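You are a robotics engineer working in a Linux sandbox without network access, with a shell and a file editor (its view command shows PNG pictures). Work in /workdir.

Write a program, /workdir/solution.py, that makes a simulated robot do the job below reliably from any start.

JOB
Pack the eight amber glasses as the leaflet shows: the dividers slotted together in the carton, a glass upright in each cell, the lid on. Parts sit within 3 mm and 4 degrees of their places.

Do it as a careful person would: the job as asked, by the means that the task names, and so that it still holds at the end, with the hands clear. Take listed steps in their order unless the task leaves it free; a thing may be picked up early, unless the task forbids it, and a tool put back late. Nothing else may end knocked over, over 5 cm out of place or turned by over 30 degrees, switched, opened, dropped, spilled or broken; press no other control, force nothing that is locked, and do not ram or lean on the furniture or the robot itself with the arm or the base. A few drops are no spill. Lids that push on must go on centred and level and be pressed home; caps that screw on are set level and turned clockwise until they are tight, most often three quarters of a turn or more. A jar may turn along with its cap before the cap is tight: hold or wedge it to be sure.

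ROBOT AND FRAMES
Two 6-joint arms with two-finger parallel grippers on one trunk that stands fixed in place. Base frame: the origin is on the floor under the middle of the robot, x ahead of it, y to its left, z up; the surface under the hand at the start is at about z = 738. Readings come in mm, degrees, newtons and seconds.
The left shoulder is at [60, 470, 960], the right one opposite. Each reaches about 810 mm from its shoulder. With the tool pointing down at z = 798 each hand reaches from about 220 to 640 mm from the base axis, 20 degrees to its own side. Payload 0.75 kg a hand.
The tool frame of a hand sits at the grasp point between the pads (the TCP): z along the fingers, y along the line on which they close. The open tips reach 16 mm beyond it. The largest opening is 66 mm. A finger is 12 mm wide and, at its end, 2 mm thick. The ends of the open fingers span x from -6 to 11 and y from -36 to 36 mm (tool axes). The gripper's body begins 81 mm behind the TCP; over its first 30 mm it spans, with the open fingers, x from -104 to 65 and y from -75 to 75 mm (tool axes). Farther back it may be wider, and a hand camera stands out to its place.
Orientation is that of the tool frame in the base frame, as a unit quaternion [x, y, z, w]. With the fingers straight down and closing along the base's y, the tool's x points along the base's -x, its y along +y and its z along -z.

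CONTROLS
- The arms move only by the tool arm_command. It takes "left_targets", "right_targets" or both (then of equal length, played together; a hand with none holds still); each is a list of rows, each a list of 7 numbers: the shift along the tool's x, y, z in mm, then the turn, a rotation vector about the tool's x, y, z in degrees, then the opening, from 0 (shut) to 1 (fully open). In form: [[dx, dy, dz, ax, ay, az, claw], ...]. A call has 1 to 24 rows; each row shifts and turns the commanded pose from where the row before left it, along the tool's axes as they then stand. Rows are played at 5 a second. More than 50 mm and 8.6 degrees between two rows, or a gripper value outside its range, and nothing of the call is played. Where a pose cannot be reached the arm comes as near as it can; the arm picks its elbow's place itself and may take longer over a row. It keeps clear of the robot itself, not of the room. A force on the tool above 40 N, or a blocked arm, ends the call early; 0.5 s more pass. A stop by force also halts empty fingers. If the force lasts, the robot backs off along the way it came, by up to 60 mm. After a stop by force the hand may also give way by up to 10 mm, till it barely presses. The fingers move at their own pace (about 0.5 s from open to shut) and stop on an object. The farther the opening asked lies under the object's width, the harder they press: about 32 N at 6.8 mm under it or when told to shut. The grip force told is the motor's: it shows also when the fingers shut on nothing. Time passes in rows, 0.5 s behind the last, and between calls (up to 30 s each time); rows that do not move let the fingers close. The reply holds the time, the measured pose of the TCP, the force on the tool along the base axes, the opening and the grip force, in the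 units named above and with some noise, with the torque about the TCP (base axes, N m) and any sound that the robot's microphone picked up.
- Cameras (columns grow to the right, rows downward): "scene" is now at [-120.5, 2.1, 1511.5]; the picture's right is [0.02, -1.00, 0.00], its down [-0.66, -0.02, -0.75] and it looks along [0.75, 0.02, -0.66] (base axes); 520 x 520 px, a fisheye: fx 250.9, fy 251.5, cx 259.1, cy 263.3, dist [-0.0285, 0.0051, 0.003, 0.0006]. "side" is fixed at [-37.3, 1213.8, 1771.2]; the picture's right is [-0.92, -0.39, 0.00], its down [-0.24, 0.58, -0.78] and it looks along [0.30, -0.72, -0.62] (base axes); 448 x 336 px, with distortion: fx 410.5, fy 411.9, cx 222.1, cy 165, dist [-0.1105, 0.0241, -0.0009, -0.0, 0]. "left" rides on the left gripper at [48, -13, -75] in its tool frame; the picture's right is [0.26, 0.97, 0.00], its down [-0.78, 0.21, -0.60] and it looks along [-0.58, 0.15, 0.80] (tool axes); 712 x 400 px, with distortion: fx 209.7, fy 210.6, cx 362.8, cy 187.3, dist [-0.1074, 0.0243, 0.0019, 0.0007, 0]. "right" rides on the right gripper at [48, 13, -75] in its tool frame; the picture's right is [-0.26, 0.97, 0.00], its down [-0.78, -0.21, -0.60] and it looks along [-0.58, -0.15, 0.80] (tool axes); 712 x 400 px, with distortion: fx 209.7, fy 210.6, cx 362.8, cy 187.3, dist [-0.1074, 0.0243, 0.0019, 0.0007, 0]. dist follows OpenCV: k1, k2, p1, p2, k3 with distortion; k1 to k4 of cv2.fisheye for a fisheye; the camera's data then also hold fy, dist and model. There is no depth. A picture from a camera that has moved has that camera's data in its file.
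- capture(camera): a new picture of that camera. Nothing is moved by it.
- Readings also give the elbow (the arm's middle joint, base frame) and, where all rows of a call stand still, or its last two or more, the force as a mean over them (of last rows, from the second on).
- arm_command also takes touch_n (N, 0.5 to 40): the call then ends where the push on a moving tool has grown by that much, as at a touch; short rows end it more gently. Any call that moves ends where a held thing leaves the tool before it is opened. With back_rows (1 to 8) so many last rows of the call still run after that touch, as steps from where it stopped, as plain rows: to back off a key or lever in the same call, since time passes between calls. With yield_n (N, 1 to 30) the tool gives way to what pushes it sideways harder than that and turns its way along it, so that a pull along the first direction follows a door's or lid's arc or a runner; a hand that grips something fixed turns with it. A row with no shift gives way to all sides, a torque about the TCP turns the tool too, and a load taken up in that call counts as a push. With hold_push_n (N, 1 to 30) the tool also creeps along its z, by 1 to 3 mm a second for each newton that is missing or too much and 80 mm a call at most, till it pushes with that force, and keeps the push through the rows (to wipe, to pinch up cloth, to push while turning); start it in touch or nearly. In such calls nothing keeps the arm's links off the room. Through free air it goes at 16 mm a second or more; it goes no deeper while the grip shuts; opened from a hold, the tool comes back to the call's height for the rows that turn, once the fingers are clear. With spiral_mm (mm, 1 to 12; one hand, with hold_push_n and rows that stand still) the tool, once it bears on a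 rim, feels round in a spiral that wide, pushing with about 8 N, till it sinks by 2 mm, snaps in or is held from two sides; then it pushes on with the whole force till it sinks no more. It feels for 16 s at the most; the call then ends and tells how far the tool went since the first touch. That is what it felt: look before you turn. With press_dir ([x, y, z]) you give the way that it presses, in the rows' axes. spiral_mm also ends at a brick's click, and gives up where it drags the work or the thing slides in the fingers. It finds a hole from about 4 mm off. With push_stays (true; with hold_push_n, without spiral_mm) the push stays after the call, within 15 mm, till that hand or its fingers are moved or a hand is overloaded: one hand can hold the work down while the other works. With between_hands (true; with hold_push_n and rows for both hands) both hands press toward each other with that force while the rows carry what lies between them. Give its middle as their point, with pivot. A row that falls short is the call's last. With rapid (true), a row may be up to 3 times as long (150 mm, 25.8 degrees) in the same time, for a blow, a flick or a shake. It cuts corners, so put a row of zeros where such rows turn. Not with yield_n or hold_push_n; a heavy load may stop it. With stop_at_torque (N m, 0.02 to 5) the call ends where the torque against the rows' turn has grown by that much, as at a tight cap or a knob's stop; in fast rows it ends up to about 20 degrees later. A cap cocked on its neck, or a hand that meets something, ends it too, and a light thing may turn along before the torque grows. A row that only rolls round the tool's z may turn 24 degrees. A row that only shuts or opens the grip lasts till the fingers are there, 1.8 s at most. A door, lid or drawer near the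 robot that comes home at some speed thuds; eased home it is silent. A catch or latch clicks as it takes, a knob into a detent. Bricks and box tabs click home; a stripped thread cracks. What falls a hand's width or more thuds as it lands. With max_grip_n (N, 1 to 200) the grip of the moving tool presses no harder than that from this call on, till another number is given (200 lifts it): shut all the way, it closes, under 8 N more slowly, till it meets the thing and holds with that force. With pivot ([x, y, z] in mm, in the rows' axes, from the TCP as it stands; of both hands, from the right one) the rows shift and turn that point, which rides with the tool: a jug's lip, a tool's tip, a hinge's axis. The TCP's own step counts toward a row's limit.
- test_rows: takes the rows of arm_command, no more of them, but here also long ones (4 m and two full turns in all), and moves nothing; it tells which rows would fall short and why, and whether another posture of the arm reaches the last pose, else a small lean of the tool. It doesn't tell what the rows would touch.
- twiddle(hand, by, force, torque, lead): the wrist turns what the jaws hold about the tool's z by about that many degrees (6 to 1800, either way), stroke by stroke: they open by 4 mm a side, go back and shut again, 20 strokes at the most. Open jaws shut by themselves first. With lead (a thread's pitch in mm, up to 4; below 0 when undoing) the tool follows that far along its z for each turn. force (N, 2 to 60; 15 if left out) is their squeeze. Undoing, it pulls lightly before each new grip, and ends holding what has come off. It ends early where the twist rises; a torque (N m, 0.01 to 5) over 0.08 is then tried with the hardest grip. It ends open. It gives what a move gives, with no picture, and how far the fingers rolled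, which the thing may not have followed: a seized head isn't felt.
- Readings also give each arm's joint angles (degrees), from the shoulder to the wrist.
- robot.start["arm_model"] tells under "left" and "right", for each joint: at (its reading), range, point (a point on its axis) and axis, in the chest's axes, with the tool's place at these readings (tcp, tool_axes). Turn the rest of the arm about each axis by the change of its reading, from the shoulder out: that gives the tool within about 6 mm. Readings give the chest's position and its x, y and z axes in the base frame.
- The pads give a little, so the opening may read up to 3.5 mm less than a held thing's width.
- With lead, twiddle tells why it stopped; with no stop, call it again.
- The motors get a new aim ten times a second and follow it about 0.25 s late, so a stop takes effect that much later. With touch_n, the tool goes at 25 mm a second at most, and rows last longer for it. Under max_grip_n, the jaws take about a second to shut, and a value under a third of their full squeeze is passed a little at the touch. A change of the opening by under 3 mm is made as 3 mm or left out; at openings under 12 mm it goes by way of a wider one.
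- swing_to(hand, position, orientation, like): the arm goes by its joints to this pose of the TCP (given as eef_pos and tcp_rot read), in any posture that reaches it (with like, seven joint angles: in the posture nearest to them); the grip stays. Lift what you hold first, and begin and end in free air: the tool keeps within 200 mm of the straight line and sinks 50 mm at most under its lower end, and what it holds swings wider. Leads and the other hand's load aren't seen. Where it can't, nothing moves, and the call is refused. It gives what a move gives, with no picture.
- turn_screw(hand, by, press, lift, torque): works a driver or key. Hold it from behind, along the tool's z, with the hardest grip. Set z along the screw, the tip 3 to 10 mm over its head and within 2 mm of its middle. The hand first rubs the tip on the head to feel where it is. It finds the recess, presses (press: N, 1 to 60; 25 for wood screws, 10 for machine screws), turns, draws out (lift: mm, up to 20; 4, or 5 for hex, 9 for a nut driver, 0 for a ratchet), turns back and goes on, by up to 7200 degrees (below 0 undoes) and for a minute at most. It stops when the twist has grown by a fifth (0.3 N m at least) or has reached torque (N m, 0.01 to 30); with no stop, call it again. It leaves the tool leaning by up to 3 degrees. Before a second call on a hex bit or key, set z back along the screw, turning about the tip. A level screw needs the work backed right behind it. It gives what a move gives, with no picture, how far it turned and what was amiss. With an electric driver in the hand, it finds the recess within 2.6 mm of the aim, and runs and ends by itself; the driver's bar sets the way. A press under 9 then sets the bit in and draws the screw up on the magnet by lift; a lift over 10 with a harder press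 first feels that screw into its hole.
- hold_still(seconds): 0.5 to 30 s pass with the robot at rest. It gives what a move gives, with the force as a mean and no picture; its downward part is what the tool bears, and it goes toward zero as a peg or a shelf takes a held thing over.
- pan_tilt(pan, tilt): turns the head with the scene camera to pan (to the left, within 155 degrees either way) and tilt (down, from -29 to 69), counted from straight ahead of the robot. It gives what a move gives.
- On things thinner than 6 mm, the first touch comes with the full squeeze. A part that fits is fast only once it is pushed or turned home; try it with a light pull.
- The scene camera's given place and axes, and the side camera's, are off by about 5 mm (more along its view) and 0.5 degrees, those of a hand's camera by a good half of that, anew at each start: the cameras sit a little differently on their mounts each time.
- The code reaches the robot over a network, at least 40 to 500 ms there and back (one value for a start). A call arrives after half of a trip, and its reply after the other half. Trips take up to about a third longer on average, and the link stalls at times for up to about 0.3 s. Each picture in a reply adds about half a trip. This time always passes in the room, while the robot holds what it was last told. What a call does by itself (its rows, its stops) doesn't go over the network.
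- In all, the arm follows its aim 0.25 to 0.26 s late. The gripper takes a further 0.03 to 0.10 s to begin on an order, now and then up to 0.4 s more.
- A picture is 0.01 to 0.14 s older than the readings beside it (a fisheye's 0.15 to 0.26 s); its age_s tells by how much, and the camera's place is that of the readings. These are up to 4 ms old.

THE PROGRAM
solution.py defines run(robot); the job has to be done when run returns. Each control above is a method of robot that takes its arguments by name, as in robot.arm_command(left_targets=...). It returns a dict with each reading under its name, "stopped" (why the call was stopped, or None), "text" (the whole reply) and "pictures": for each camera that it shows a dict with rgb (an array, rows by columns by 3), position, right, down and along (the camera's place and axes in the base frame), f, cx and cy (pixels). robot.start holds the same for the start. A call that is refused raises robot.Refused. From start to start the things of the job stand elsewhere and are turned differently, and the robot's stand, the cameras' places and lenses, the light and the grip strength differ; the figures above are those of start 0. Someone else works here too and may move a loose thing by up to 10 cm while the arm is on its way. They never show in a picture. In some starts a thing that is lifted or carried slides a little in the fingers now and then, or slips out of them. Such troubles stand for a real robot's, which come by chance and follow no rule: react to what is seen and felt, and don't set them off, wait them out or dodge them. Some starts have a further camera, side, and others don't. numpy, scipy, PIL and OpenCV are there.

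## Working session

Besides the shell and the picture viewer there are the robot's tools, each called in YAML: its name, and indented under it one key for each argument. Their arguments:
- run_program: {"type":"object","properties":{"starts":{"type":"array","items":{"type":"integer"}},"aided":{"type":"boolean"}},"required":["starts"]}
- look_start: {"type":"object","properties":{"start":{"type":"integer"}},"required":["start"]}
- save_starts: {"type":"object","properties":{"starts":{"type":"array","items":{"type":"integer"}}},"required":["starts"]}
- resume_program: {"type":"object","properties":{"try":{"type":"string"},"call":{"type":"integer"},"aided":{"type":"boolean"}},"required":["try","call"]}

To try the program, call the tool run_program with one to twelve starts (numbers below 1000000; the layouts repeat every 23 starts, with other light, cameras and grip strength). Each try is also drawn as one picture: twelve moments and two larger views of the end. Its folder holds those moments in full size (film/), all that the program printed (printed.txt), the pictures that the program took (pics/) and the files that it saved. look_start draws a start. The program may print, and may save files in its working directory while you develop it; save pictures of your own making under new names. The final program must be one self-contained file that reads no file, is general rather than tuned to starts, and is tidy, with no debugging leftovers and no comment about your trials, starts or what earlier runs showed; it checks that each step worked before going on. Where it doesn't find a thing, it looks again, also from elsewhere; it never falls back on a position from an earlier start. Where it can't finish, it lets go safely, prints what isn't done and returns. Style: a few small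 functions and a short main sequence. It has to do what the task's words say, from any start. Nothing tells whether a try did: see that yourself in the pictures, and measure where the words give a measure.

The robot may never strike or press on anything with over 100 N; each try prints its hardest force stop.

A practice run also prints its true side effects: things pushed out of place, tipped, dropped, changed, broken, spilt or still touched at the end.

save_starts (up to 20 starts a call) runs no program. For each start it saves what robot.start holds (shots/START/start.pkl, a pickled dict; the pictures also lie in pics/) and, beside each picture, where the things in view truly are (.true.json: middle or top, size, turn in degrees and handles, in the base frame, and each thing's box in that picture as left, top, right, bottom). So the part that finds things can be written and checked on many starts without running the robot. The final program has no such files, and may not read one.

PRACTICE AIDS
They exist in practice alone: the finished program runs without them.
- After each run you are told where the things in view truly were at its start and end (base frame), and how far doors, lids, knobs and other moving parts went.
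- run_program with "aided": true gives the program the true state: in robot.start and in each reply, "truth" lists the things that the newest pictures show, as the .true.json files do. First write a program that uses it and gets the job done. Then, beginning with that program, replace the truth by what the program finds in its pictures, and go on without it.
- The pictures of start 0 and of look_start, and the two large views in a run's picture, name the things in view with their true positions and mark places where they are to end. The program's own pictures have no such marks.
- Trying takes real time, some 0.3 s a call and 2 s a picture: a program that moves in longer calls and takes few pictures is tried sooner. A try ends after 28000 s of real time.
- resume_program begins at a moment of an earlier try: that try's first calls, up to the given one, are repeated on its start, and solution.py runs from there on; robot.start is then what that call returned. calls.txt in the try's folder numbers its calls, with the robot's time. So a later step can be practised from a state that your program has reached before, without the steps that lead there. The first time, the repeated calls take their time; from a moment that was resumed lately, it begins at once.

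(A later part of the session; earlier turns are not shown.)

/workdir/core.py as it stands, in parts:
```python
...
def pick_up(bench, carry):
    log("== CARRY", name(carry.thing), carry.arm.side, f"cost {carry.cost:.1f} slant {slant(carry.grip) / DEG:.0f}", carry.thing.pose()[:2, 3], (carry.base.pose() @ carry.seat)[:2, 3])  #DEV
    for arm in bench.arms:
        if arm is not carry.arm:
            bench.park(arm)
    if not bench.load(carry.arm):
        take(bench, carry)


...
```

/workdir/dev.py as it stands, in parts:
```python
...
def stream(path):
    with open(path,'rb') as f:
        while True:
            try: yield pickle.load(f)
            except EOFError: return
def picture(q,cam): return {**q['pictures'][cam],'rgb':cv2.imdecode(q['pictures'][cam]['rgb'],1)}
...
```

```bash
cd /workdir && for r in 2 18 3 10 13; do echo == $r; grep -E "CARRY|TROUBLE|HOOK|DROPPED|locate|gone" runs/029_start$r/log.txt | sed -E 's/== CARRY //; s/cost //; s/slant /s/' | cut -c1-100 | awk '/DROPPED/{print;getline;print} /HOOK/{p=1} p' | head -22; done
```

```text
== 2
[226|84] HOOK True [624.6 -79.2 739.6 0 0 0] 686.7440900434294
[226|84] lid right 1.1 s10 [552.9 -523.2] [551.8 -129.6]
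[240|87] lid right .6 s10 [479.3 -184.4] [385 -420.]
[247|89] TROUBLE the right arm was stopped: stopped in row 9 (right hand): the force on the tool pas
[250|90] gone block [501.3 -277 739.7 0 0 -2.3]
[250|90] locate block [1.12, .86, .87, .96] [493 -312.6 739.8 0 0 15.7]
[250|90] locate glass [1.66, 1.69, 1.68, 1.81] [537.5 -115.2 757.9 11.5 87.2 -11.9]
[253|91] locate glass [1.33, 1.41, 1.58, 1.57] [572.3 -137 819.7 0 180 0]
[255|92] locate glass [1.69, 1.51, 1.32, 1.44] [553.2 -129.4 739.7 0 0 0]
[255|92] lid right .5 s10 [261.6 -450.5] [525 -455.]
[265|94] TROUBLE the right arm was stopped: stopped in row 11 (right hand): the force on the tool pa
[268|95] lid right .5 s10 [535.1 -453.4] [630 -420.]
[280|97] TROUBLE the right arm was stopped: stopped in row 7 (right hand): the force on the tool pas
[283|98] lid right .5 s10 [640.3 -419.4] [560 -455.]
[294|101] glass right 1.8 s10 [546.5 -122.5] [296.1 -58.7]
[329|117] TROUBLE a part slipped from the fingers
[335|118] glass left 2.2 s10 [301.8 -53.1] [294.4 -59]
[344|120] TROUBLE the fingers missed a part
== 18
[372|131] HOOK True [688.6 -77 732.8 0 0 0] 741.2625619799747
[372|131] lid right 1.4 s25 [596.4 -500.1] [613.5 -124]
[385|134] lid right 1.3 s25 [555.1 -172.6] [315 -350.]
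[396|137] TROUBLE a glass was out of reach
[400|138] gone block [536 -270.3 732.5 0 0 -3.7]
[400|138] locate block [1.2, 1.0, .82, .76] [500.5 -305 732.8 0 0 2.3]
[400|138] locate glass [1.74, 1.55, 1.59, 1.5] [618.1 -117.9 732.8 0 0 0]
[402|139] locate glass [1.84, 1.54, 1.28, 1.25] [625.7 -114.1 732.7 0 0 0]
[404|140] locate glass [1.77, 1.44, 1.16, 1.15] [621.9 -114.1 732.6 0 0 0]
[404|140] glass right 2.5 s28 [620 -116.9] [310.4 -82.5]
[448|155] glass right 1.9 s0 [308 -80.5] [309.6 -82]
[481|166] lid right 1.0 s0 [314 -349.] [404.5 -85.5]
== 3
[310|110] HOOK False [670.8 19.9 730.5 0 0 0] 758.4745097955827
[310|110] lid right 1.7 s25 [542.3 -570.2] [475 0.]
[330|115] TROUBLE a glass was out of reach
[334|116] glass right 2.3 s0 [343.1 -34.5] [344.6 -33]
[353|123] HOOK True [670.3 20 730.5 0 0 0] 757.9935609579911
[353|123] lid left 1.5 s30 [478.5 .1] [599 72.6]
[366|126] lid left 1.4 s30 [522.8 129.2] [385 175.]
[377|129] TROUBLE a glass was out of reach
[381|130] locate glass [1.77, 1.68, 1.74, 1.73] [595.2 72.9 730.5 0 0 0]
[383|131] locate glass [1.91, 1.6, 1.34, 1.33] [599 72.9 730.5 0 0 0]
[385|132] locate glass [1.99, 1.57, 1.32, 1.28] [599 72.9 730.5 0 0 0]
[385|132] glass left 2.6 s28 [600.7 72.8] [284.5 27.2]
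[426|147] lid left 1.1 s10 [385.9 173.9] [314.8 -62.9]
== 10
[50|14] DROPPED
[55|15] locate glass [1.97, 1.82, 1.39, 1.23] [588 37.5 754.4 116.7 15.4 -121.5]
[451|151] HOOK False [592.5 33.8 755.4 117.4 14.1 -122.2] 664.9876861773292
[451|151] lid right 10.8 s55 [621.4 -508.7] [505 150.]
[471|156] TROUBLE a glass was out of reach
[476|157] HOOK True [592.4 33.6 755.4 117.5 14 -122.3] 664.9723137120985
[476|157] lid left 1.2 s10 [505.8 153] [500.1 72.5]
[493|160] lid left .6 s10 [429.9 137.6] [385 210.]
[504|163] TROUBLE a glass was out of reach
[508|164] locate glass [1.92, 1.72, 1.64, 1.05] [542.1 119.6 755.4 108 28.9 -112.4]
[510|165] locate glass [1.74, 1.67, .91, .89] [538.2 115.8 755.4 108 28.9 -112.4]
[512|166] locate glass [1.87, 1.6, 1.01, 1.53] [538.2 115.8 755.4 108 28.9 -112.4]
[512|166] glass left 3.7 s39 [539.2 116] [595 105.]
[533|172] glass left 2.4 s28 [596 105.4] [288.8 30.7]
[571|187] glass right 2.0 s0 [283.8 -147.8] [285.5 -149.4]
[593|194] glass right 1.9 s0 [286.2 -91.8] [286.6 -89.5]
[616|201] glass right 1.9 s0 [284.5 -91] [286.7 -89.5]
[634|208] glass left 1.9 s0 [287 -26.5] [288 -29.1]
[668|219] lid left 1.1 s10 [385.8 210.2] [317.3 -59.6]
== 13
[48|14] DROPPED
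[53|15] locate glass [1.89, 1.79, 1.8, 1.64] [583.7 50 742.3 0 0 0]
[384|130] HOOK False [586.7 47.3 744 0 0 0] 675.5192305666656
[384|130] lid right 2.0 s30 [524.6 -469.7] [370 90.]
[403|135] TROUBLE a glass was out of reach
[407|136] HOOK True [586.6 47.4 743.9 0 0 0] 675.390014764773
[407|136] lid left 1.1 s10 [371.6 90] [517.4 102.9]
[420|139] lid left .6 s10 [442.7 161.7] [350 175.]
[431|142] TROUBLE a glass was out of reach
[435|143] locate glass [1.88, 1.84, 1.66, 1.76] [515.1 103.4 743.6 0 0 0]
[437|144] locate glass [1.98, 1.62, 1.33, 1.31] [518.9 103.4 743.6 0 0 0]
[439|145] locate glass [1.99, 1.52, 1.24, 1.22] [511.2 103.4 743.6 0 0 0]
[439|145] glass left 1.6 s10 [514.5 104] [291.2 -54.8]
[476|160] lid right 2.9 s45 [351.8 175.3] [386.3 -62]
```

```bash
cd /workdir && awk '/HOOK/{p=1} p' runs/029_start2/log.txt | cut -c1-200 | head -30
```

```text
[226|84] HOOK True [624.6 -79.2 739.6 0 0 0] 686.7440900434294
[226|84] == CARRY lid right cost 1.1 slant 10 [552.9 -523.2] [551.8 -129.6]
[230|85]  see lid 80 e109,92 [-.1 .5 0 0 0 0]
[232|86]  see lid 79 e109,92 [0 .4 0 0 0 0]
[233|86]  settle [.1 -1 -.4]
[233|86] at [-.8 -.6 .5 0 .4 .2]
[234|86] grip 15.1
[237|87]  see lid 87 e115,99 [.1 .2 .2 -.1 0 0] l59
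[237|87] offset [-1.4 3 82.4 -.3 0 .1]
[240|87] == CARRY lid right cost .6 slant 10 [479.3 -184.4] [385 -420.]
[243|88]  see c45 lid SLID 11 e-87,-20 [0 0 0 0 0 0.] l0
[243|88] offset [1.4 -4.9 109.4 -.3 0 -.5]
[245|89]  see lid 3 e-89,-118 [0 0 0 0 0 0.] b0 l1 s2 s1 s0
[245|89] offset [2.8 .9 18.6 0 -.4 .1]
[247|89] TEXT ['stopped in row 9 (right hand): the force on the tool passed its limit at 51 N (the readings are from after the stop); the commanded pose is now the measured one'] stopped in row 9 (rig
[247|89] TROUBLE the right arm was stopped: stopped in row 9 (right hand): the force on the tool passed its limit at 51 N (the readings are from after the stop); the commanded pose is now the measured
[250|90] gone block [501.3 -277 739.7 0 0 -2.3]
[250|90] locate block [1.12, .86, .87, .96] [493 -312.6 739.8 0 0 15.7]
[250|90] locate glass [1.66, 1.69, 1.68, 1.81] [537.5 -115.2 757.9 11.5 87.2 -11.9]
[253|91]  see c44 g40
[253|91] locate glass [1.33, 1.41, 1.58, 1.57] [572.3 -137 819.7 0 180 0]
[255|92]  see c44
[255|92] locate glass [1.69, 1.51, 1.32, 1.44] [553.2 -129.4 739.7 0 0 0]
[255|92] == CARRY lid right cost .5 slant 10 [261.6 -450.5] [525 -455.]
[259|93]  see c74 lid 3 e-96,-114 [0 0 0 0 0 0.] s0
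[259|93] offset [.9 1 110.3 .2 .1 .1]
[261|94]  see lid 3 e-101,-132 [0 0 0 0 0 0.] l2 s34 s23 s3
[261|94] offset [1.7 .5 16.6 .2 -.2 .2]
[265|94] TEXT ['stopped in row 11 (right hand): the force on the tool passed its limit at 40 N (the readings are from after the stop); the commanded pose is now the measured one'] stopped in row 11 (r
[265|94] TROUBLE the right arm was stopped: stopped in row 11 (right hand): the force on the tool passed its limit at 40 N (the readings are from after the stop); the commanded pose is now the measure
```

```bash
cd /workdir && echo core > which && python3 - <<'E'
import dev,cv2,numpy as np
best=[]
for sn in dev.stream('runs/027_start242/snaps.pkl'):
    if sn[0] in (94,95,96): cv2.imwrite(f'/tmp/p{sn[0]}.png',cv2.rotate(dev.picture(sn[3],sn[2])['rgb'][...,::-1],cv2.ROTATE_180))
for sn in dev.stream('runs/029_start18/snaps.pkl'):
    if sn[2]!='scene':
        im=dev.picture(sn[3],sn[2])['rgb'];p=sn[3]['pictures'][sn[2]]
        if p['along'][0]>.75: best.append((p['position'][0]-abs(p['position'][1])*.7,sn[0],im))
best.sort(key=lambda b:-b[0]);print([b[:2] for b in best[:5]])
cv2.imwrite('v/a.png',cv2.resize(cv2.rotate(best[0][2][...,::-1],cv2.ROTATE_180),None,fx=1.6,fy=1.6,interpolation=cv2.INTER_CUBIC))
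E
ls v | head -30; awk 'length>120 && !/#DEV/{print FILENAME": "FNR": "length}' src/*.py
```

```text
[(np.float64(441.36), 142), (np.float64(439.8), 9), (np.float64(433.29999999999995), 134), (np.float64(422.18), 25), (np.float64(382.09999999999997), 12)]
a.png
b.png
c.png
```

View /workdir/v/a.png

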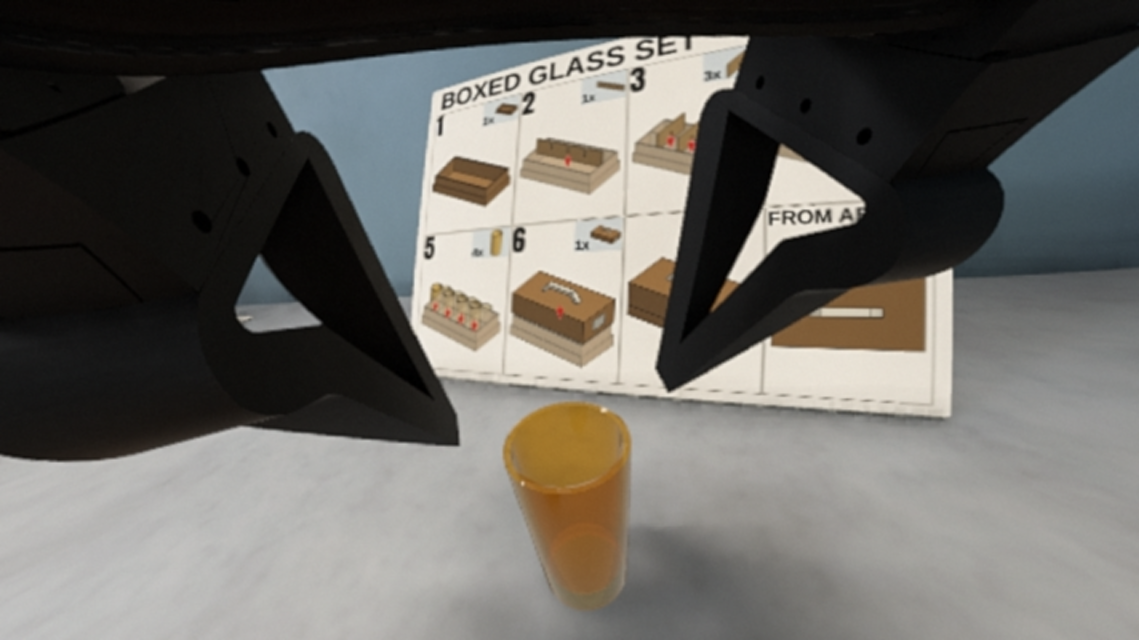

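run_program:
  starts: [262,263,264,265,266,267,268,269,270,271,272,273]
  aided: true

```text
start 262: the program ran to its end; ended at 1410 s after 587 calls; force stops 0; side effects: none; picture: runs/030_start262/film.png
truly, at the start (base frame, mm): glassware carton middle [581.0, -108.0, 773.0], turned -168.0 degrees; long divider middle [547.0, -328.0, 777.0], turned 2.0 degrees; short divider middle [544.0, -233.0, 777.0], turned 2.0 degrees; short divider middle [545.0, -264.0, 777.0], turned 2.0 degrees; short divider middle [546.0, -296.0, 777.0], turned 2.0 degrees; amber glass middle [425.0, 359.0, 783.0], turned 17.0 degrees; amber glass middle [504.0, 123.0, 783.0], turned -37.0 degrees; amber glass middle [722.0, 292.0, 783.0], turned -125.0 degrees; amber glass middle [552.0, 26.0, 783.0], turned -91.0 degrees; amber glass middle [565.0, 281.0, 783.0], turned -154.0 degrees; amber glass middle [627.0, 194.0, 783.0], turned -118.0 degrees; amber glass middle [645.0, 105.0, 783.0], turned 88.0 degrees; amber glass middle [324.0, 71.0, 783.0], turned 50.0 degrees; carton lid middle [468.0, -527.0, 788.0], turned 52.0 degrees; slotted block middle [546.0, -280.0, 754.0], turned 2.0 degrees; arrow block middle [448.0, 445.0, 772.0], turned -83.0 degrees
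truly, at the end (base frame, mm): glassware carton middle [309.0, -106.0, 773.0], turned -91.0 degrees; long divider middle [309.0, -106.0, 773.0], turned 89.0 degrees; short divider middle [308.0, -106.0, 773.0], turned -1.0 degrees; short divider middle [309.0, -46.0, 773.0], turned -1.0 degrees; short divider middle [308.0, -167.0, 773.0], turned -1.0 degrees; amber glass middle [280.0, -15.0, 787.0], turned -14.0 degrees; amber glass middle [277.0, -195.0, 787.0], turned -32.0 degrees; amber glass middle [336.0, -197.0, 787.0], turned -175.0 degrees; amber glass middle [338.0, -77.0, 787.0], turned -112.0 degrees; amber glass middle [279.0, -136.0, 787.0], turned 170.0 degrees; amber glass middle [340.0, -16.0, 787.0], turned -148.0 degrees; amber glass middle [338.0, -136.0, 787.0], turned 68.0 degrees; amber glass middle [278.0, -75.0, 787.0], turned 69.0 degrees; carton lid middle [310.0, -104.0, 816.0], turned 89.0 degrees; arrow block middle [448.0, 445.0, 772.0], turned -83.0 degrees; letter f block middle [445.0, 525.0, 772.0], turned -91.0 degrees
Trying again: the left arm was stopped: stopped in row 5 (left hand): the held thing left the tool; the commanded pose is now the measured one.
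Trying again: a part is not where it should be.
The glasses are packed.

start 263: the program ran to its end; ended at 1095 s after 495 calls; force stops 0; side effects: none; picture: runs/030_start263/film.png
truly, at the start (base frame, mm): glassware carton middle [431.0, -88.0, 766.0], turned -8.0 degrees; long divider middle [525.0, -335.0, 770.0], turned 4.0 degrees; short divider middle [519.0, -239.0, 770.0], turned 4.0 degrees; short divider middle [521.0, -271.0, 770.0], turned 4.0 degrees; short divider middle [523.0, -303.0, 770.0], turned 4.0 degrees; amber glass middle [638.0, 45.0, 777.0], turned -18.0 degrees; amber glass middle [567.0, 139.0, 777.0], turned -140.0 degrees; amber glass middle [467.0, 160.0, 777.0], turned -82.0 degrees; amber glass middle [493.0, 84.0, 777.0], turned 128.0 degrees; amber glass middle [583.0, 239.0, 777.0], turned 19.0 degrees; amber glass middle [655.0, 166.0, 777.0], turned 133.0 degrees; amber glass middle [644.0, -95.0, 777.0], turned 95.0 degrees; amber glass middle [406.0, 313.0, 777.0], turned -14.0 degrees; carton lid middle [619.0, -504.0, 781.0], turned -158.0 degrees; arrow block middle [477.0, 426.0, 765.0], turned -85.0 degrees; letter u block middle [587.0, 427.0, 765.0], turned -94.0 degrees
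truly, at the end (base frame, mm): glassware carton middle [315.0, -54.0, 766.0], turned -89.0 degrees; long divider middle [315.0, -56.0, 766.0], turned 91.0 degrees; short divider middle [315.0, -55.0, 767.0], turned 1.0 degrees; short divider middle [316.0, -115.0, 767.0], turned 1.0 degrees; short divider middle [314.0, 4.0, 766.0], turned 1.0 degrees; amber glass middle [344.0, -25.0, 781.0], turned -107.0 degrees; amber glass middle [344.0, -85.0, 781.0], turned -150.0 degrees; amber glass middle [285.0, -25.0, 781.0], turned -92.0 degrees; amber glass middle [286.0, -145.0, 781.0], turned 109.0 degrees; amber glass middle [284.0, -85.0, 781.0], turned 9.0 degrees; amber glass middle [346.0, -146.0, 781.0], turned 101.0 degrees; amber glass middle [283.0, 35.0, 781.0], turned -34.0 degrees; carton lid middle [316.0, -54.0, 809.0], turned -89.0 degrees; arrow block middle [477.0, 426.0, 765.0], turned -85.0 degrees; letter f block middle [476.0, 506.0, 765.0], turned -92.0 degrees; letter o block middle [475.0, 586.0, 765.0], turned -91.0 degrees
Trying again: a part is not where it should be.
The glasses are packed.

start 264: the program ran to its end; ended at 1152 s after 485 calls; force stops 0; side effects: none; picture: runs/030_start264/film.png
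truly, at the start (base frame, mm): glassware carton middle [425.0, -46.0, 777.0], turned 103.0 degrees; long divider middle [577.0, -366.0, 781.0], turned -3.0 degrees; short divider middle [582.0, -271.0, 781.0], turned -3.0 degrees; short divider middle [581.0, -303.0, 781.0], turned -3.0 degrees; short divider middle [579.0, -335.0, 781.0], turned -3.0 degrees; amber glass middle [575.0, -194.0, 787.0], turned 30.0 degrees; amber glass middle [455.0, 175.0, 787.0], turned -48.0 degrees; amber glass middle [332.0, 297.0, 787.0], turned 172.0 degrees; amber glass middle [531.0, 133.0, 787.0], turned -6.0 degrees; amber glass middle [612.0, 299.0, 787.0], turned 22.0 degrees; amber glass middle [291.0, 170.0, 787.0], turned 10.0 degrees; amber glass middle [603.0, -44.0, 787.0], turned 50.0 degrees; amber glass middle [533.0, 214.0, 787.0], turned 52.0 degrees; carton lid middle [487.0, -571.0, 792.0], turned -76.0 degrees; arrow block middle [394.0, 401.0, 776.0], turned -79.0 degrees; letter u block middle [503.0, 414.0, 776.0], turned -88.0 degrees
truly, at the end (base frame, mm): glassware carton middle [307.0, -69.0, 777.0], turned 90.0 degrees; long divider middle [307.0, -68.0, 777.0], turned 90.0 degrees; short divider middle [307.0, -68.0, 777.0], turned 0.0 degrees; short divider middle [307.0, -128.0, 777.0], turned 0.0 degrees; short divider middle [307.0, -8.0, 777.0], turned 0.0 degrees; amber glass middle [275.0, -99.0, 791.0], turned -38.0 degrees; amber glass middle [276.0, 22.0, 791.0], turned 151.0 degrees; amber glass middle [337.0, -99.0, 791.0], turned -6.0 degrees; amber glass middle [336.0, -159.0, 791.0], turned 12.0 degrees; amber glass middle [276.0, -38.0, 791.0], turned 20.0 degrees; amber glass middle [276.0, -158.0, 791.0], turned -22.0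 degrees; amber glass middle [337.0, -39.0, 791.0], turned 22.0 degrees; carton lid middle [307.0, -68.0, 820.0], turned 89.0 degrees; letter f block middle [385.0, 480.0, 776.0], turned -86.0 degrees; arrow block middle [394.0, 401.0, 776.0], turned -79.0 degrees; letter o block middle [376.0, 560.0, 776.0], turned -85.0 degrees
The glasses are packed.

start 265: the program ran to its end; ended at 1181 s after 523 calls; force stops 0; side effects: none; picture: runs/030_start265/film.png
truly, at the start (base frame, mm): glassware carton middle [508.0, -178.0, 772.0], turned -174.0 degrees; long divider middle [449.0, -429.0, 776.0], turned 6.0 degrees; short divider middle [439.0, -333.0, 776.0], turned 6.0 degrees; short divider middle [442.0, -365.0, 776.0], turned 6.0 degrees; short divider middle [446.0, -397.0, 776.0], turned 6.0 degrees; amber glass middle [566.0, 193.0, 782.0], turned 28.0 degrees; amber glass middle [345.0, 300.0, 782.0], turned -151.0 degrees; amber glass middle [508.0, 284.0, 782.0], turned -171.0 degrees; amber glass middle [714.0, 161.0, 782.0], turned 165.0 degrees; amber glass middle [490.0, 113.0, 782.0], turned -99.0 degrees; amber glass middle [296.0, 12.0, 782.0], turned 91.0 degrees; amber glass middle [442.0, 215.0, 782.0], turned 11.0 degrees; amber glass middle [368.0, -60.0, 782.0], turned 48.0 degrees; carton lid middle [530.0, -575.0, 787.0], turned 162.0 degrees; slotted block middle [444.0, -381.0, 753.0], turned 6.0 degrees; arrow block middle [415.0, 366.0, 771.0], turned -84.0 degrees
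truly, at the end (base frame, mm): glassware carton middle [370.0, -101.0, 772.0], turned 177.0 degrees; long divider middle [370.0, -101.0, 772.0], turned -3.0 degrees; short divider middle [370.0, -101.0, 772.0], turned 87.0 degrees; short divider middle [430.0, -104.0, 772.0], turned 87.0 degrees; short divider middle [310.0, -98.0, 772.0], turned 87.0 degrees; amber glass middle [338.0, -130.0, 786.0], turned -3.0 degrees; amber glass middle [281.0, -66.0, 786.0], turned -163.0 degrees; amber glass middle [463.0, -76.0, 786.0], turned -144.0 degrees; amber glass middle [458.0, -136.0, 786.0], turned 132.0 degrees; amber glass middle [398.0, -132.0, 786.0], turned -171.0 degrees; amber glass middle [279.0, -127.0, 786.0], turned 59.0 degrees; amber glass middle [401.0, -72.0, 786.0], turned -22.0 degrees; amber glass middle [341.0, -70.0, 786.0], turned 95.0 degrees; carton lid middle [369.0, -100.0, 815.0], turned 177.0 degrees; letter f block middle [413.0, 446.0, 771.0], turned -92.0 degrees; letter o block middle [411.0, 526.0, 771.0], turned -90.0 degrees
The glasses are packed.

start 266: the program ran to its end; ended at 1086 s after 513 calls; force stops 0; side effects: none; picture: runs/030_start266/film.png
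truly, at the start (base frame, mm): glassware carton middle [492.0, 13.0, 772.0], turned -91.0 degrees; long divider middle [435.0, -274.0, 776.0], turned 14.0 degrees; short divider middle [412.0, -181.0, 776.0], turned 14.0 degrees; short divider middle [420.0, -212.0, 776.0], turned 14.0 degrees; short divider middle [428.0, -243.0, 776.0], turned 14.0 degrees; amber glass middle [652.0, -151.0, 782.0], turned -131.0 degrees; amber glass middle [612.0, 55.0, 782.0], turned 27.0 degrees; amber glass middle [375.0, 334.0, 782.0], turned -11.0 degrees; amber glass middle [335.0, 60.0, 782.0], turned 163.0 degrees; amber glass middle [434.0, 210.0, 782.0], turned -99.0 degrees; amber glass middle [584.0, 342.0, 782.0], turned 64.0 degrees; amber glass middle [486.0, 440.0, 782.0], turned 27.0 degrees; amber glass middle [292.0, 217.0, 782.0], turned -55.0 degrees; carton lid middle [527.0, -467.0, 787.0], turned 66.0 degrees; slotted block middle [424.0, -228.0, 753.0], turned 14.0 degrees; arrow block middle [450.0, 513.0, 771.0], turned -86.0 degrees
truly, at the end (base frame, mm): glassware carton middle [392.0, -61.0, 772.0], turned -165.0 degrees; long divider middle [393.0, -62.0, 772.0], turned 15.0 degrees; short divider middle [393.0, -61.0, 772.0], turned 105.0 degrees; short divider middle [334.0, -77.0, 772.0], turned 105.0 degrees; short divider middle [451.0, -46.0, 772.0], turned 105.0 degrees; amber glass middle [312.0, -113.0, 786.0], turned 174.0 degrees; amber glass middle [486.0, -67.0, 786.0], turned 33.0 degrees; amber glass middle [355.0, -39.0, 786.0], turned -27.0 degrees; amber glass middle [471.0, -10.0, 786.0], turned 168.0 degrees; amber glass middle [413.0, -24.0, 786.0], turned -83.0 degrees; amber glass middle [428.0, -82.0, 786.0], turned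 8.0 degrees; amber glass middle [370.0, -96.0, 786.0], turned 27.0 degrees; amber glass middle [297.0, -55.0, 786.0], turned -60.0 degrees; carton lid middle [393.0, -61.0, 815.0], turned 14.0 degrees; arrow block middle [450.0, 513.0, 771.0], turned -86.0 degrees; letter f block middle [451.0, 593.0, 771.0], turned -94.0 degrees
Trying again: a part is not where it should be.
The glasses are packed.

start 267: the program ran to its end; ended at 1062 s after 484 calls; force stops 0; side effects: none; picture: runs/030_start267/film.png
truly, at the start (base frame, mm): glassware carton middle [463.0, 36.0, 763.0], turned 91.0 degrees; long divider middle [633.0, -241.0, 767.0], turned 3.0 degrees; short divider middle [629.0, -145.0, 767.0], turned 3.0 degrees; short divider middle [630.0, -177.0, 767.0], turned 3.0 degrees; short divider middle [632.0, -209.0, 767.0], turned 3.0 degrees; amber glass middle [441.0, 261.0, 773.0], turned 138.0 degrees; amber glass middle [378.0, 421.0, 773.0], turned -154.0 degrees; amber glass middle [455.0, 376.0, 773.0], turned -69.0 degrees; amber glass middle [326.0, 95.0, 773.0], turned 153.0 degrees; amber glass middle [329.0, 196.0, 773.0], turned -84.0 degrees; amber glass middle [604.0, 221.0, 773.0], turned 129.0 degrees; amber glass middle [589.0, 351.0, 773.0], turned -120.0 degrees; amber glass middle [605.0, 145.0, 773.0], turned -80.0 degrees; carton lid middle [628.0, -368.0, 778.0], turned -12.0 degrees; arrow block middle [449.0, 523.0, 762.0], turned -88.0 degrees; letter u block middle [559.0, 518.0, 762.0], turned -97.0 degrees
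truly, at the end (base frame, mm): glassware carton middle [315.0, -86.0, 763.0], turned 90.0 degrees; long divider middle [316.0, -87.0, 763.0], turned 90.0 degrees; short divider middle [316.0, -26.0, 763.0], turned -179.0 degrees; short divider middle [316.0, -147.0, 763.0], turned 179.0 degrees; short divider middle [316.0, -87.0, 763.0], turned -180.0 degrees; amber glass middle [284.0, -176.0, 777.0], turned 18.0 degrees; amber glass middle [285.0, 5.0, 777.0], turned 167.0 degrees; amber glass middle [284.0, -116.0, 777.0], turned -70.0 degrees; amber glass middle [345.0, 5.0, 777.0], turned 143.0 degrees; amber glass middle [285.0, -55.0, 777.0], turned -84.0 degrees; amber glass middle [344.0, -177.0, 777.0], turned 128.0 degrees; amber glass middle [344.0, -56.0, 777.0], turned -160.0 degrees; amber glass middle [346.0, -117.0, 777.0], turned -100.0 degrees; carton lid middle [315.0, -85.0, 806.0], turned 90.0 degrees; arrow block middle [449.0, 523.0, 762.0], turned -88.0 degrees; letter f block middle [453.0, 603.0, 762.0], turned -96.0 degrees
The glasses are packed.

start 268: the program ran to its end; ended at 1106 s after 505 calls; force stops 0; side effects: none; picture: runs/030_start268/film.png
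truly, at the start (base frame, mm): glassware carton middle [530.0, -105.0, 768.0], turned 6.0 degrees; long divider middle [611.0, -363.0, 772.0], turned -8.0 degrees; short divider middle [625.0, -268.0, 772.0], turned -8.0 degrees; short divider middle [621.0, -300.0, 772.0], turned -8.0 degrees; short divider middle [616.0, -332.0, 772.0], turned -8.0 degrees; amber glass middle [323.0, -64.0, 778.0], turned -99.0 degrees; amber glass middle [574.0, 101.0, 778.0], turned 21.0 degrees; amber glass middle [451.0, 93.0, 778.0], turned -138.0 degrees; amber glass middle [478.0, 10.0, 778.0], turned 123.0 degrees; amber glass middle [458.0, 218.0, 778.0], turned 24.0 degrees; amber glass middle [596.0, 232.0, 778.0], turned 129.0 degrees; amber glass middle [303.0, 37.0, 778.0], turned 42.0 degrees; amber glass middle [357.0, 275.0, 778.0], turned 3.0 degrees; carton lid middle [545.0, -524.0, 783.0], turned -163.0 degrees; arrow block middle [405.0, 376.0, 767.0], turned -80.0 degrees; letter u block middle [515.0, 388.0, 767.0], turned -89.0 degrees
truly, at the end (base frame, mm): glassware carton middle [369.0, -110.0, 768.0], turned -1.0 degrees; long divider middle [368.0, -111.0, 768.0], turned 0.0 degrees; short divider middle [369.0, -110.0, 768.0], turned 90.0 degrees; short divider middle [428.0, -111.0, 768.0], turned 89.0 degrees; short divider middle [308.0, -110.0, 768.0], turned 90.0 degrees; amber glass middle [338.0, -81.0, 782.0], turned -130.0 degrees; amber glass middle [458.0, -141.0, 782.0], turned 40.0 degrees; amber glass middle [337.0, -141.0, 782.0], turned 172.0 degrees; amber glass middle [276.0, -140.0, 782.0], turned 133.0 degrees; amber glass middle [459.0, -82.0, 782.0], turned 73.0 degrees; amber glass middle [398.0, -140.0, 782.0],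 turned 129.0 degrees; amber glass middle [399.0, -80.0, 782.0], turned 32.0 degrees; amber glass middle [278.0, -79.0, 782.0], turned -7.0 degrees; carton lid middle [370.0, -109.0, 811.0], turned 179.0 degrees; letter f block middle [397.0, 456.0, 767.0], turned -87.0 degrees; letter o block middle [389.0, 535.0, 767.0], turned -86.0 degrees
The glasses are packed.

start 269: the program ran to its end; ended at 1089 s after 473 calls; force stops 0; side effects: none; picture: runs/030_start269/film.png
truly, at the start (base frame, mm): glassware carton middle [426.0, 14.0, 769.0], turned 8.0 degrees; long divider middle [612.0, -297.0, 773.0], turned 9.0 degrees; short divider middle [596.0, -203.0, 773.0], turned 9.0 degrees; short divider middle [602.0, -234.0, 773.0], turned 9.0 degrees; short divider middle [607.0, -266.0, 773.0], turned 9.0 degrees; amber glass middle [714.0, -122.0, 779.0], turned 117.0 degrees; amber glass middle [453.0, 321.0, 779.0], turned 174.0 degrees; amber glass middle [325.0, 174.0, 779.0], turned 66.0 degrees; amber glass middle [526.0, 295.0, 779.0], turned 143.0 degrees; amber glass middle [629.0, 194.0, 779.0], turned -158.0 degrees; amber glass middle [651.0, 336.0, 779.0], turned -92.0 degrees; amber glass middle [609.0, -89.0, 779.0], turned 78.0 degrees; amber glass middle [320.0, 305.0, 779.0], turned -43.0 degrees; carton lid middle [469.0, -457.0, 784.0], turned 5.0 degrees; arrow block middle [423.0, 458.0, 768.0], turned -80.0 degrees; letter f block middle [415.0, 538.0, 768.0], turned -88.0 degrees
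truly, at the end (base frame, mm): glassware carton middle [384.0, -71.0, 769.0], turned 8.0 degrees; long divider middle [385.0, -71.0, 769.0], turned 8.0 degrees; short divider middle [385.0, -72.0, 769.0], turned 98.0 degrees; short divider middle [444.0, -63.0, 769.0], turned 98.0 degrees; short divider middle [326.0, -80.0, 769.0], turned 98.0 degrees; amber glass middle [469.0, -30.0, 783.0], turned -164.0 degrees; amber glass middle [409.0, -37.0, 783.0], turned 123.0 degrees; amber glass middle [350.0, -45.0, 783.0], turned 74.0 degrees; amber glass middle [358.0, -105.0, 783.0], turned 88.0 degrees; amber glass middle [476.0, -88.0, 783.0], turned -150.0 degrees; amber glass middle [418.0, -98.0, 783.0], turned -134.0 degrees; amber glass middle [299.0, -114.0, 783.0], turned 26.0 degrees; amber glass middle [290.0, -55.0, 783.0], turned -40.0 degrees; carton lid middle [384.0, -70.0, 812.0], turned 8.0 degrees; arrow block middle [423.0, 458.0, 768.0], turned -80.0 degrees; letter f block middle [415.0, 538.0, 768.0], turned -88.0 degrees
Trying again: a part is not where it should be.
The glasses are packed.

start 270: the program ran to its end; ended at 1030 s after 492 calls; force stops 0; side effects: none; picture: runs/030_start270/film.png
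truly, at the start (base frame, mm): glassware carton middle [507.0, 3.0, 762.0], turned -3.0 degrees; long divider middle [510.0, -258.0, 766.0], turned 2.0 degrees; short divider middle [506.0, -162.0, 766.0], turned 2.0 degrees; short divider middle [507.0, -194.0, 766.0], turned 2.0 degrees; short divider middle [509.0, -226.0, 766.0], turned 2.0 degrees; amber glass middle [657.0, 388.0, 772.0], turned 25.0 degrees; amber glass middle [594.0, 124.0, 772.0], turned 31.0 degrees; amber glass middle [297.0, 295.0, 772.0], turned 120.0 degrees; amber glass middle [440.0, 140.0, 772.0], turned 70.0 degrees; amber glass middle [684.0, 211.0, 772.0], turned -138.0 degrees; amber glass middle [507.0, 242.0, 772.0], turned -14.0 degrees; amber glass middle [530.0, 169.0, 772.0], turned 89.0 degrees; amber glass middle [341.0, 171.0, 772.0], turned -8.0 degrees; carton lid middle [539.0, -432.0, 777.0], turned -34.0 degrees; slotted block middle [508.0, -210.0, 743.0], turned 2.0 degrees; arrow block middle [472.0, 446.0, 761.0], turned -87.0 degrees
truly, at the end (base frame, mm): glassware carton middle [323.0, -54.0, 762.0], turned 89.0 degrees; long divider middle [323.0, -54.0, 762.0], turned 89.0 degrees; short divider middle [323.0, -53.0, 762.0], turned 0.0 degrees; short divider middle [323.0, 6.0, 762.0], turned 0.0 degrees; short divider middle [322.0, -114.0, 762.0], turned -1.0 degrees; amber glass middle [352.0, -84.0, 776.0], turned -26.0 degrees; amber glass middle [353.0, -24.0, 776.0], turned 10.0 degrees; amber glass middle [293.0, 37.0, 776.0], turned 109.0 degrees; amber glass middle [353.0, 37.0, 776.0], turned 48.0 degrees; amber glass middle [351.0, -145.0, 776.0], turned -179.0 degrees; amber glass middle [291.0, -83.0, 776.0], turned -35.0 degrees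; amber glass middle [292.0, -143.0, 776.0], turned 69.0 degrees; amber glass middle [292.0, -24.0, 776.0], turned -10.0 degrees; carton lid middle [324.0, -52.0, 805.0], turned 89.0 degrees; arrow block middle [472.0, 446.0, 761.0], turned -87.0 degrees; letter f block middle [475.0, 526.0, 761.0], turned -95.0 degrees
The glasses are packed.

start 271: the program ran to its end; ended at 1353 s after 575 calls; force stops 0; side effects: none; picture: runs/030_start271/film.png
truly, at the start (base frame, mm): glassware carton middle [407.0, -84.0, 773.0], turned -163.0 degrees; long divider middle [535.0, -315.0, 777.0], turned -4.0 degrees; short divider middle [541.0, -219.0, 777.0], turned -4.0 degrees; short divider middle [539.0, -251.0, 777.0], turned -4.0 degrees; short divider middle [537.0, -283.0, 777.0], turned -4.0 degrees; amber glass middle [456.0, 187.0, 783.0], turned 95.0 degrees; amber glass middle [547.0, 234.0, 783.0], turned -155.0 degrees; amber glass middle [730.0, 305.0, 783.0], turned 91.0 degrees; amber glass middle [689.0, -73.0, 783.0], turned 135.0 degrees; amber glass middle [650.0, 307.0, 783.0], turned 99.0 degrees; amber glass middle [516.0, 390.0, 783.0], turned -163.0 degrees; amber glass middle [349.0, 296.0, 783.0], turned 94.0 degrees; amber glass middle [584.0, 91.0, 783.0], turned -159.0 degrees; carton lid middle [599.0, -496.0, 788.0], turned 174.0 degrees; slotted block middle [538.0, -267.0, 754.0], turned -4.0 degrees
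truly, at the end (base frame, mm): glassware carton middle [409.0, -82.0, 773.0], turned -164.0 degrees; long divider middle [410.0, -81.0, 773.0], turned 17.0 degrees; short divider middle [410.0, -81.0, 773.0], turned 107.0 degrees; short divider middle [467.0, -64.0, 773.0], turned 107.0 degrees; short divider middle [353.0, -98.0, 773.0], turned 107.0 degrees; amber glass middle [429.0, -46.0, 787.0], turned 97.0 degrees; amber glass middle [486.0, -28.0, 787.0], turned -152.0 degrees; amber glass middle [447.0, -102.0, 787.0], turned 51.0 degrees; amber glass middle [505.0, -86.0, 787.0], turned 81.0 degrees; amber glass middle [330.0, -137.0, 787.0], turned 64.0 degrees; amber glass middle [373.0, -62.0, 787.0], turned 164.0 degrees; amber glass middle [313.0, -79.0, 787.0], turned 130.0 degrees; amber glass middle [389.0, -118.0, 787.0], turned -172.0 degrees; carton lid middle [409.0, -81.0, 816.0], turned -164.0 degrees; arrow block middle [454.0, 459.0, 772.0], turned -84.0 degrees; letter f block middle [452.0, 539.0, 772.0], turned -92.0 degrees
Trying again: the right arm was stopped: stopped in row 4 (right hand): the held thing left the tool; the commanded pose is now the measured one.
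Trying again: the right arm was stopped: stopped in row 5 (right hand): the held thing left the tool; the commanded pose is now the measured one.
The glasses are packed.

start 272: the program ran to its end; ended at 1276 s after 607 calls; force stops 0; side effects: none; picture: runs/030_start272/film.png
truly, at the start (base frame, mm): glassware carton middle [489.0, -92.0, 773.0], turned -170.0 degrees; long divider middle [479.0, -329.0, 777.0], turned -13.0 degrees; short divider middle [500.0, -236.0, 777.0], turned -13.0 degrees; short divider middle [493.0, -267.0, 777.0], turned -13.0 degrees; short divider middle [486.0, -298.0, 777.0], turned -13.0 degrees; amber glass middle [755.0, 299.0, 783.0], turned -77.0 degrees; amber glass middle [454.0, 145.0, 783.0], turned -33.0 degrees; amber glass middle [380.0, 99.0, 783.0], turned -154.0 degrees; amber glass middle [391.0, 242.0, 783.0], turned 59.0 degrees; amber glass middle [618.0, 241.0, 783.0], turned -13.0 degrees; amber glass middle [311.0, 253.0, 783.0], turned -17.0 degrees; amber glass middle [534.0, 236.0, 783.0], turned 175.0 degrees; amber glass middle [529.0, 109.0, 783.0], turned 55.0 degrees; carton lid middle [667.0, -522.0, 788.0], turned 28.0 degrees; slotted block middle [489.0, -282.0, 754.0], turned -13.0 degrees; leaflet middle [789.0, -66.0, 876.0], turned -92.0 degrees
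truly, at the end (base frame, mm): glassware carton middle [313.0, -86.0, 773.0], turned -90.0 degrees; long divider middle [313.0, -87.0, 773.0], turned 90.0 degrees; short divider middle [313.0, -86.0, 773.0], turned 0.0 degrees; short divider middle [313.0, -26.0, 773.0], turned 0.0 degrees; short divider middle [313.0, -147.0, 773.0], turned 0.0 degrees; amber glass middle [343.0, -176.0, 787.0], turned -142.0 degrees; amber glass middle [283.0, -176.0, 787.0], turned 0.0 degrees; amber glass middle [283.0, -116.0, 787.0], turned -165.0 degrees; amber glass middle [280.0, 4.0, 787.0], turned -54.0 degrees; amber glass middle [343.0, -117.0, 787.0], turned -44.0 degrees; amber glass middle [281.0, -56.0, 787.0], turned -18.0 degrees; amber glass middle [340.0, 4.0, 787.0], turned 144.0 degrees; amber glass middle [342.0, -56.0, 787.0], turned 44.0 degrees; carton lid middle [314.0, -85.0, 816.0], turned 90.0 degrees; letter f block middle [462.0, 499.0, 772.0], turned -93.0 degrees; arrow block middle [467.0, 431.0, 772.0], turned -84.0 degrees
Trying again: a part is not where it should be.
Trying again: the left arm was stopped: stopped in row 4 (left hand): the held thing left the tool; the commanded pose is now the measured one.
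Trying again: the right arm was stopped: stopped in row 5 (right hand): the held thing left the tool; the commanded pose is now the measured one.
The glasses are packed.

start 273: the program ran to its end; ended at 1516 s after 697 calls; force stops 0; side effects: none; picture: runs/030_start273/film.png
truly, at the start (base frame, mm): glassware carton middle [486.0, -33.0, 769.0], turned -85.0 degrees; long divider middle [585.0, -304.0, 773.0], turned -12.0 degrees; short divider middle [605.0, -210.0, 773.0], turned -12.0 degrees; short divider middle [598.0, -241.0, 773.0], turned -12.0 degrees; short divider middle [592.0, -272.0, 773.0], turned -12.0 degrees; amber glass middle [610.0, 19.0, 779.0], turned 106.0 degrees; amber glass middle [418.0, 267.0, 779.0], turned -6.0 degrees; amber glass middle [551.0, 168.0, 779.0], turned 163.0 degrees; amber glass middle [610.0, 244.0, 779.0], turned 100.0 degrees; amber glass middle [328.0, 46.0, 779.0], turned -141.0 degrees; amber glass middle [636.0, 385.0, 779.0], turned -26.0 degrees; amber glass middle [629.0, -80.0, 779.0], turned 140.0 degrees; amber glass middle [303.0, 137.0, 779.0], turned -19.0 degrees; carton lid middle [628.0, -493.0, 784.0], turned 26.0 degrees; slotted block middle [595.0, -257.0, 750.0], turned -12.0 degrees
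truly, at the end (base frame, mm): glassware carton middle [375.0, -91.0, 769.0], turned -179.0 degrees; long divider middle [374.0, -91.0, 769.0], turned 0.0 degrees; short divider middle [374.0, -91.0, 769.0], turned 79.0 degrees; short divider middle [434.0, -91.0, 769.0], turned 82.0 degrees; short divider middle [314.0, -91.0, 769.0], turned 90.0 degrees; amber glass middle [466.0, -120.0, 783.0], turned 111.0 degrees; amber glass middle [344.0, -62.0, 783.0], turned -26.0 degrees; amber glass middle [405.0, -61.0, 783.0], turned 134.0 degrees; amber glass middle [404.0, -121.0, 783.0], turned 110.0 degrees; amber glass middle [285.0, -122.0, 783.0], turned -161.0 degrees; amber glass middle [344.0, -121.0, 783.0], turned -74.0 degrees; amber glass middle [283.0, -62.0, 783.0], turned 60.0 degrees; amber glass middle [466.0, -60.0, 783.0], turned -38.0 degrees; carton lid middle [376.0, -90.0, 812.0], turned 1.0 degrees; arrow block middle [422.0, 483.0, 768.0], turned -84.0 degrees; letter f block middle [421.0, 563.0, 768.0], turned -92.0 degrees
Trying again: a part is not where it should be.
Trying again: a glass was out of reach.
The glasses are packed.
```

```bash
cd /workdir && export OPENBLAS_NUM_THREADS=1; python3 t34.py 030; for r in 268 272; do grep INSPECT runs/030_start$r/log.txt | tail -2 | cut -c1-420; done; grep -E "CARRY|TROUBLE|INSPECT" runs/030_start273/log.txt | sed -E 's/== CARRY //; s/cost //; s/slant /s/' | cut -c1-140
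```

```text
262 max believed 1.2 true 2.2 | 263 max believed 1.9 true 2.3 | 264 max believed 1.5 true 1.8 | 265 max believed 1.7 true 2.0 | 266 max believed 1.8 true 1.7 | 267 max believed 1.5 true 1.4 | 268 max believed 1.9 true 2.9 | 269 max believed 1.4 true 1.8 | 270 max believed 1.2 true 2.4 | 271 max believed 1.6 true 1.5 | 272 max believed 1.6 true 3.6 | 273 max believed 1.6 true 1.7 | 
107 settle [0.56 0.65] down [0.85 0.84] end [0.74 0.91] end-down [0.71 0.7 ] tilt [0.17 0.18] z -0.305607476635514
true-believed [0.4  0.66] within run [0.3 0.5] true [0.84 1.01]
share END>1.8,2.2 [np.float64(0.09), np.float64(0.04)]
[460|170] INSPECT l[-.3 -.1].2=[0 0.]1 s[-.5 .1].6=[0 .4]1 s[-.2 0]-.0=[0 .6]0 s[.2 .4].3=[0 0.]1 g[-.1 -.1]=[.7 -.1] g[-1.9 -.1]=[-1.7 0] g[-1.1 .6]=[-.3 1.1] g[-.2 .5]=[-.3 .3] g[-.8 -.3]=[-.7 -.3] g[-.8 .7]=[-.7 .9] g[.2 .9]=[.3 1.3] g[-1.2 -.5]=[-1.3 -.3]
[498|185] INSPECT l[.2 .9].1=[1 1.]0 l[-.3 -.2].2=[-1 -1.]1 s[-.5 .1].6=[-1 -.6]1 s[-.2 0]-.0=[-1 -.4]0 s[.2 .4].3=[0 -0.]1 g[-.1 -.2]=[-.3 -1.1] g[-1.9 -.2]=[-2.7 -1] g[-1.1 .6]=[-1.3 0] g[-.1 .5]=[-.3 .3] g[-.8 -.3]=[-1.7 -1.3] g[-.8 .7]=[-.7 -.1] g[.3 .9]=[-.7 .3] g[-1.2 -.5]=[-1.3 -1.3]
[546|194] INSPECT l[-.8 -.8]-.1=[-1 -0.]0 s[-1 -.2]-.5=[-1 -1.4]0 s[-.4 .2]-.2=[0 .4]0 s[-.4 -.1]-.3=[0 0.]0 g[.1 1.1]=[-.2 1.2] g[-.1 1.6]=[-.2 2.6] g[.2 .4]=[.2 .2] g[.1 .5]=[1.2 -.6] g[.1 -.1]=[-.2 -.2] g[.5 -.4]=[-.2 -1.6] g[.2 1.4]=[.2 2.6] g[-1 -.3]=[.2 -1.2]
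[600|212] INSPECT l[1.1 -1.1]-.0=[1 -1.]0 l[-.8 -.8]-.1=[-1 -0.]0 s[-1 -.2]-.5=[-1 -.4]0 s[-.4 .2]-.2=[0 .4]0 s[-.4 -.1]-.3=[0 0.]0 g[.1 1.1]=[-.2 2.2] g[-.1 1.6]=[-.2 3.6] g[.2 .4]=[.2 1.2] g[.1 .5]=[.2 -.6] g[.1 -.1]=[-.2 -.2] g[.5 -.4]=[-.2 -.6] g[.2 1.4]=[.2 3.6] g[-1 -.2]=[-.8 -.2]
[15|5] INSPECT 
[16|6] carton right 1.0 s0 [492 -33.3] [375 -90.]
[42|13] long right 1.3 s0 [590.4 -303.9] [377.3 -89.3]
[87|29] INSPECT l[1.7 -.4]-.0=[1 -0.]0
[88|30] short right 2.3 s15 [606.4 -210.3] [373.1 -90]
[119|43] short right 2.4 s10 [591.5 -274.7] [315.2 -92]
[152|56] short right 1.8 s15 [597.9 -243.8] [434.9 -92]
[194|72] INSPECT l[-.4 -.3].0=[-1 0.]0 s[-.3 -.5]-.2=[-1 -.6]0 s[-.3 -.8]-.4=[-1 -.4]-1 s[-.5 -.3]-.4=[-1 0.]-1
[195|73] glass left 3.0 s44 [612.3 19.4] [465.5 -121.2]
[229|84] glass right 2.0 s0 [467.3 -123] [465.7 -120.9]
[252|91] glass left 2.6 s36 [613 244.8] [405.7 -121.4]
[282|102] glass left 2.1 s28 [637.6 386.3] [345.7 -122.2]
[311|113] glass right 1.6 s10 [328.6 45.9] [285.6 -123.1]
[345|124] glass right 2.1 s28 [302.7 137.2] [464.9 -61.4]
[380|135] glass left 1.7 s20 [551.5 167.2] [405 -61.7]
[410|146] glass right 3.0 s36 [628.9 -79.9] [345 -62.2]
[416|148] TROUBLE a part is not where it should be
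[424|151] glass left 1.8 s10 [419.8 268.4] [344.8 -62.3]
[457|162] lid right 1.9 s35 [628.3 -494.2] [615.4 -58]
[474|165] lid right 1.2 s35 [549.7 -118.4] [350 140.]
[486|168] TROUBLE a glass was out of reach
[495|171] glass right 2.7 s28 [595.3 -62.1] [284.4 -63.6]
[534|185] INSPECT l[-.2 .4]-1.1=[1 -0.]-1 s[1.8 -.2]-.6=[1 -.8]-1 s[.9 .3]-8.0=[1 .8]-9 s[1.2 .2]-11.3=[1 -0.]-12 g[.5 .8]=[-.4 .6] g[-.2 1.
[535|186] glass right 1.9 s0 [465.7 -119.4] [464.4 -121.8]
[558|193] glass right 2.2 s0 [391 -125.7] [404 -122.6]
[585|204] glass right 2.1 s10 [465.2 -60.1] [463.4 -62.2]
[618|215] INSPECT l[1.2 .4]-1.1=[1 -0.]-1 s[1.5 .2]-.6=[1 -.8]-1 s[.9 .7]-8.9=[1 .7]-9 s[1.1 .2]-11.4=[1 -0.]-12 g[.4 .7]=[-.4 .6] g[-.2 1]=
[619|216] glass right 1.9 s0 [342.4 -124.3] [344.1 -123.4]
[647|226] INSPECT l[1.1 .4]-1.1=[1 -0.]-1 s[1.5 -.1]-.6=[1 -.8]-1 s[.8 .8]-8.7=[1 .7]-9 s[1.1 .3]-11.5=[1 -0.]-12 g[.3 .7]=[-.4 .6] g[-.3 1.
[648|227] lid right 2.0 s30 [350.1 145.5] [373.8 -92.8]
[690|241] INSPECT l[.1 -.8].3=[-1 -1.]0 l[.9 .5]-1.1=[1 -0.]-1 s[1.5 -.1]-.6=[1 -.6]-1 s[.8 .8]-8.7=[1 .6]-9 s[1.1 .3]-11.5=[1 -0.]-12 g[.3 
```

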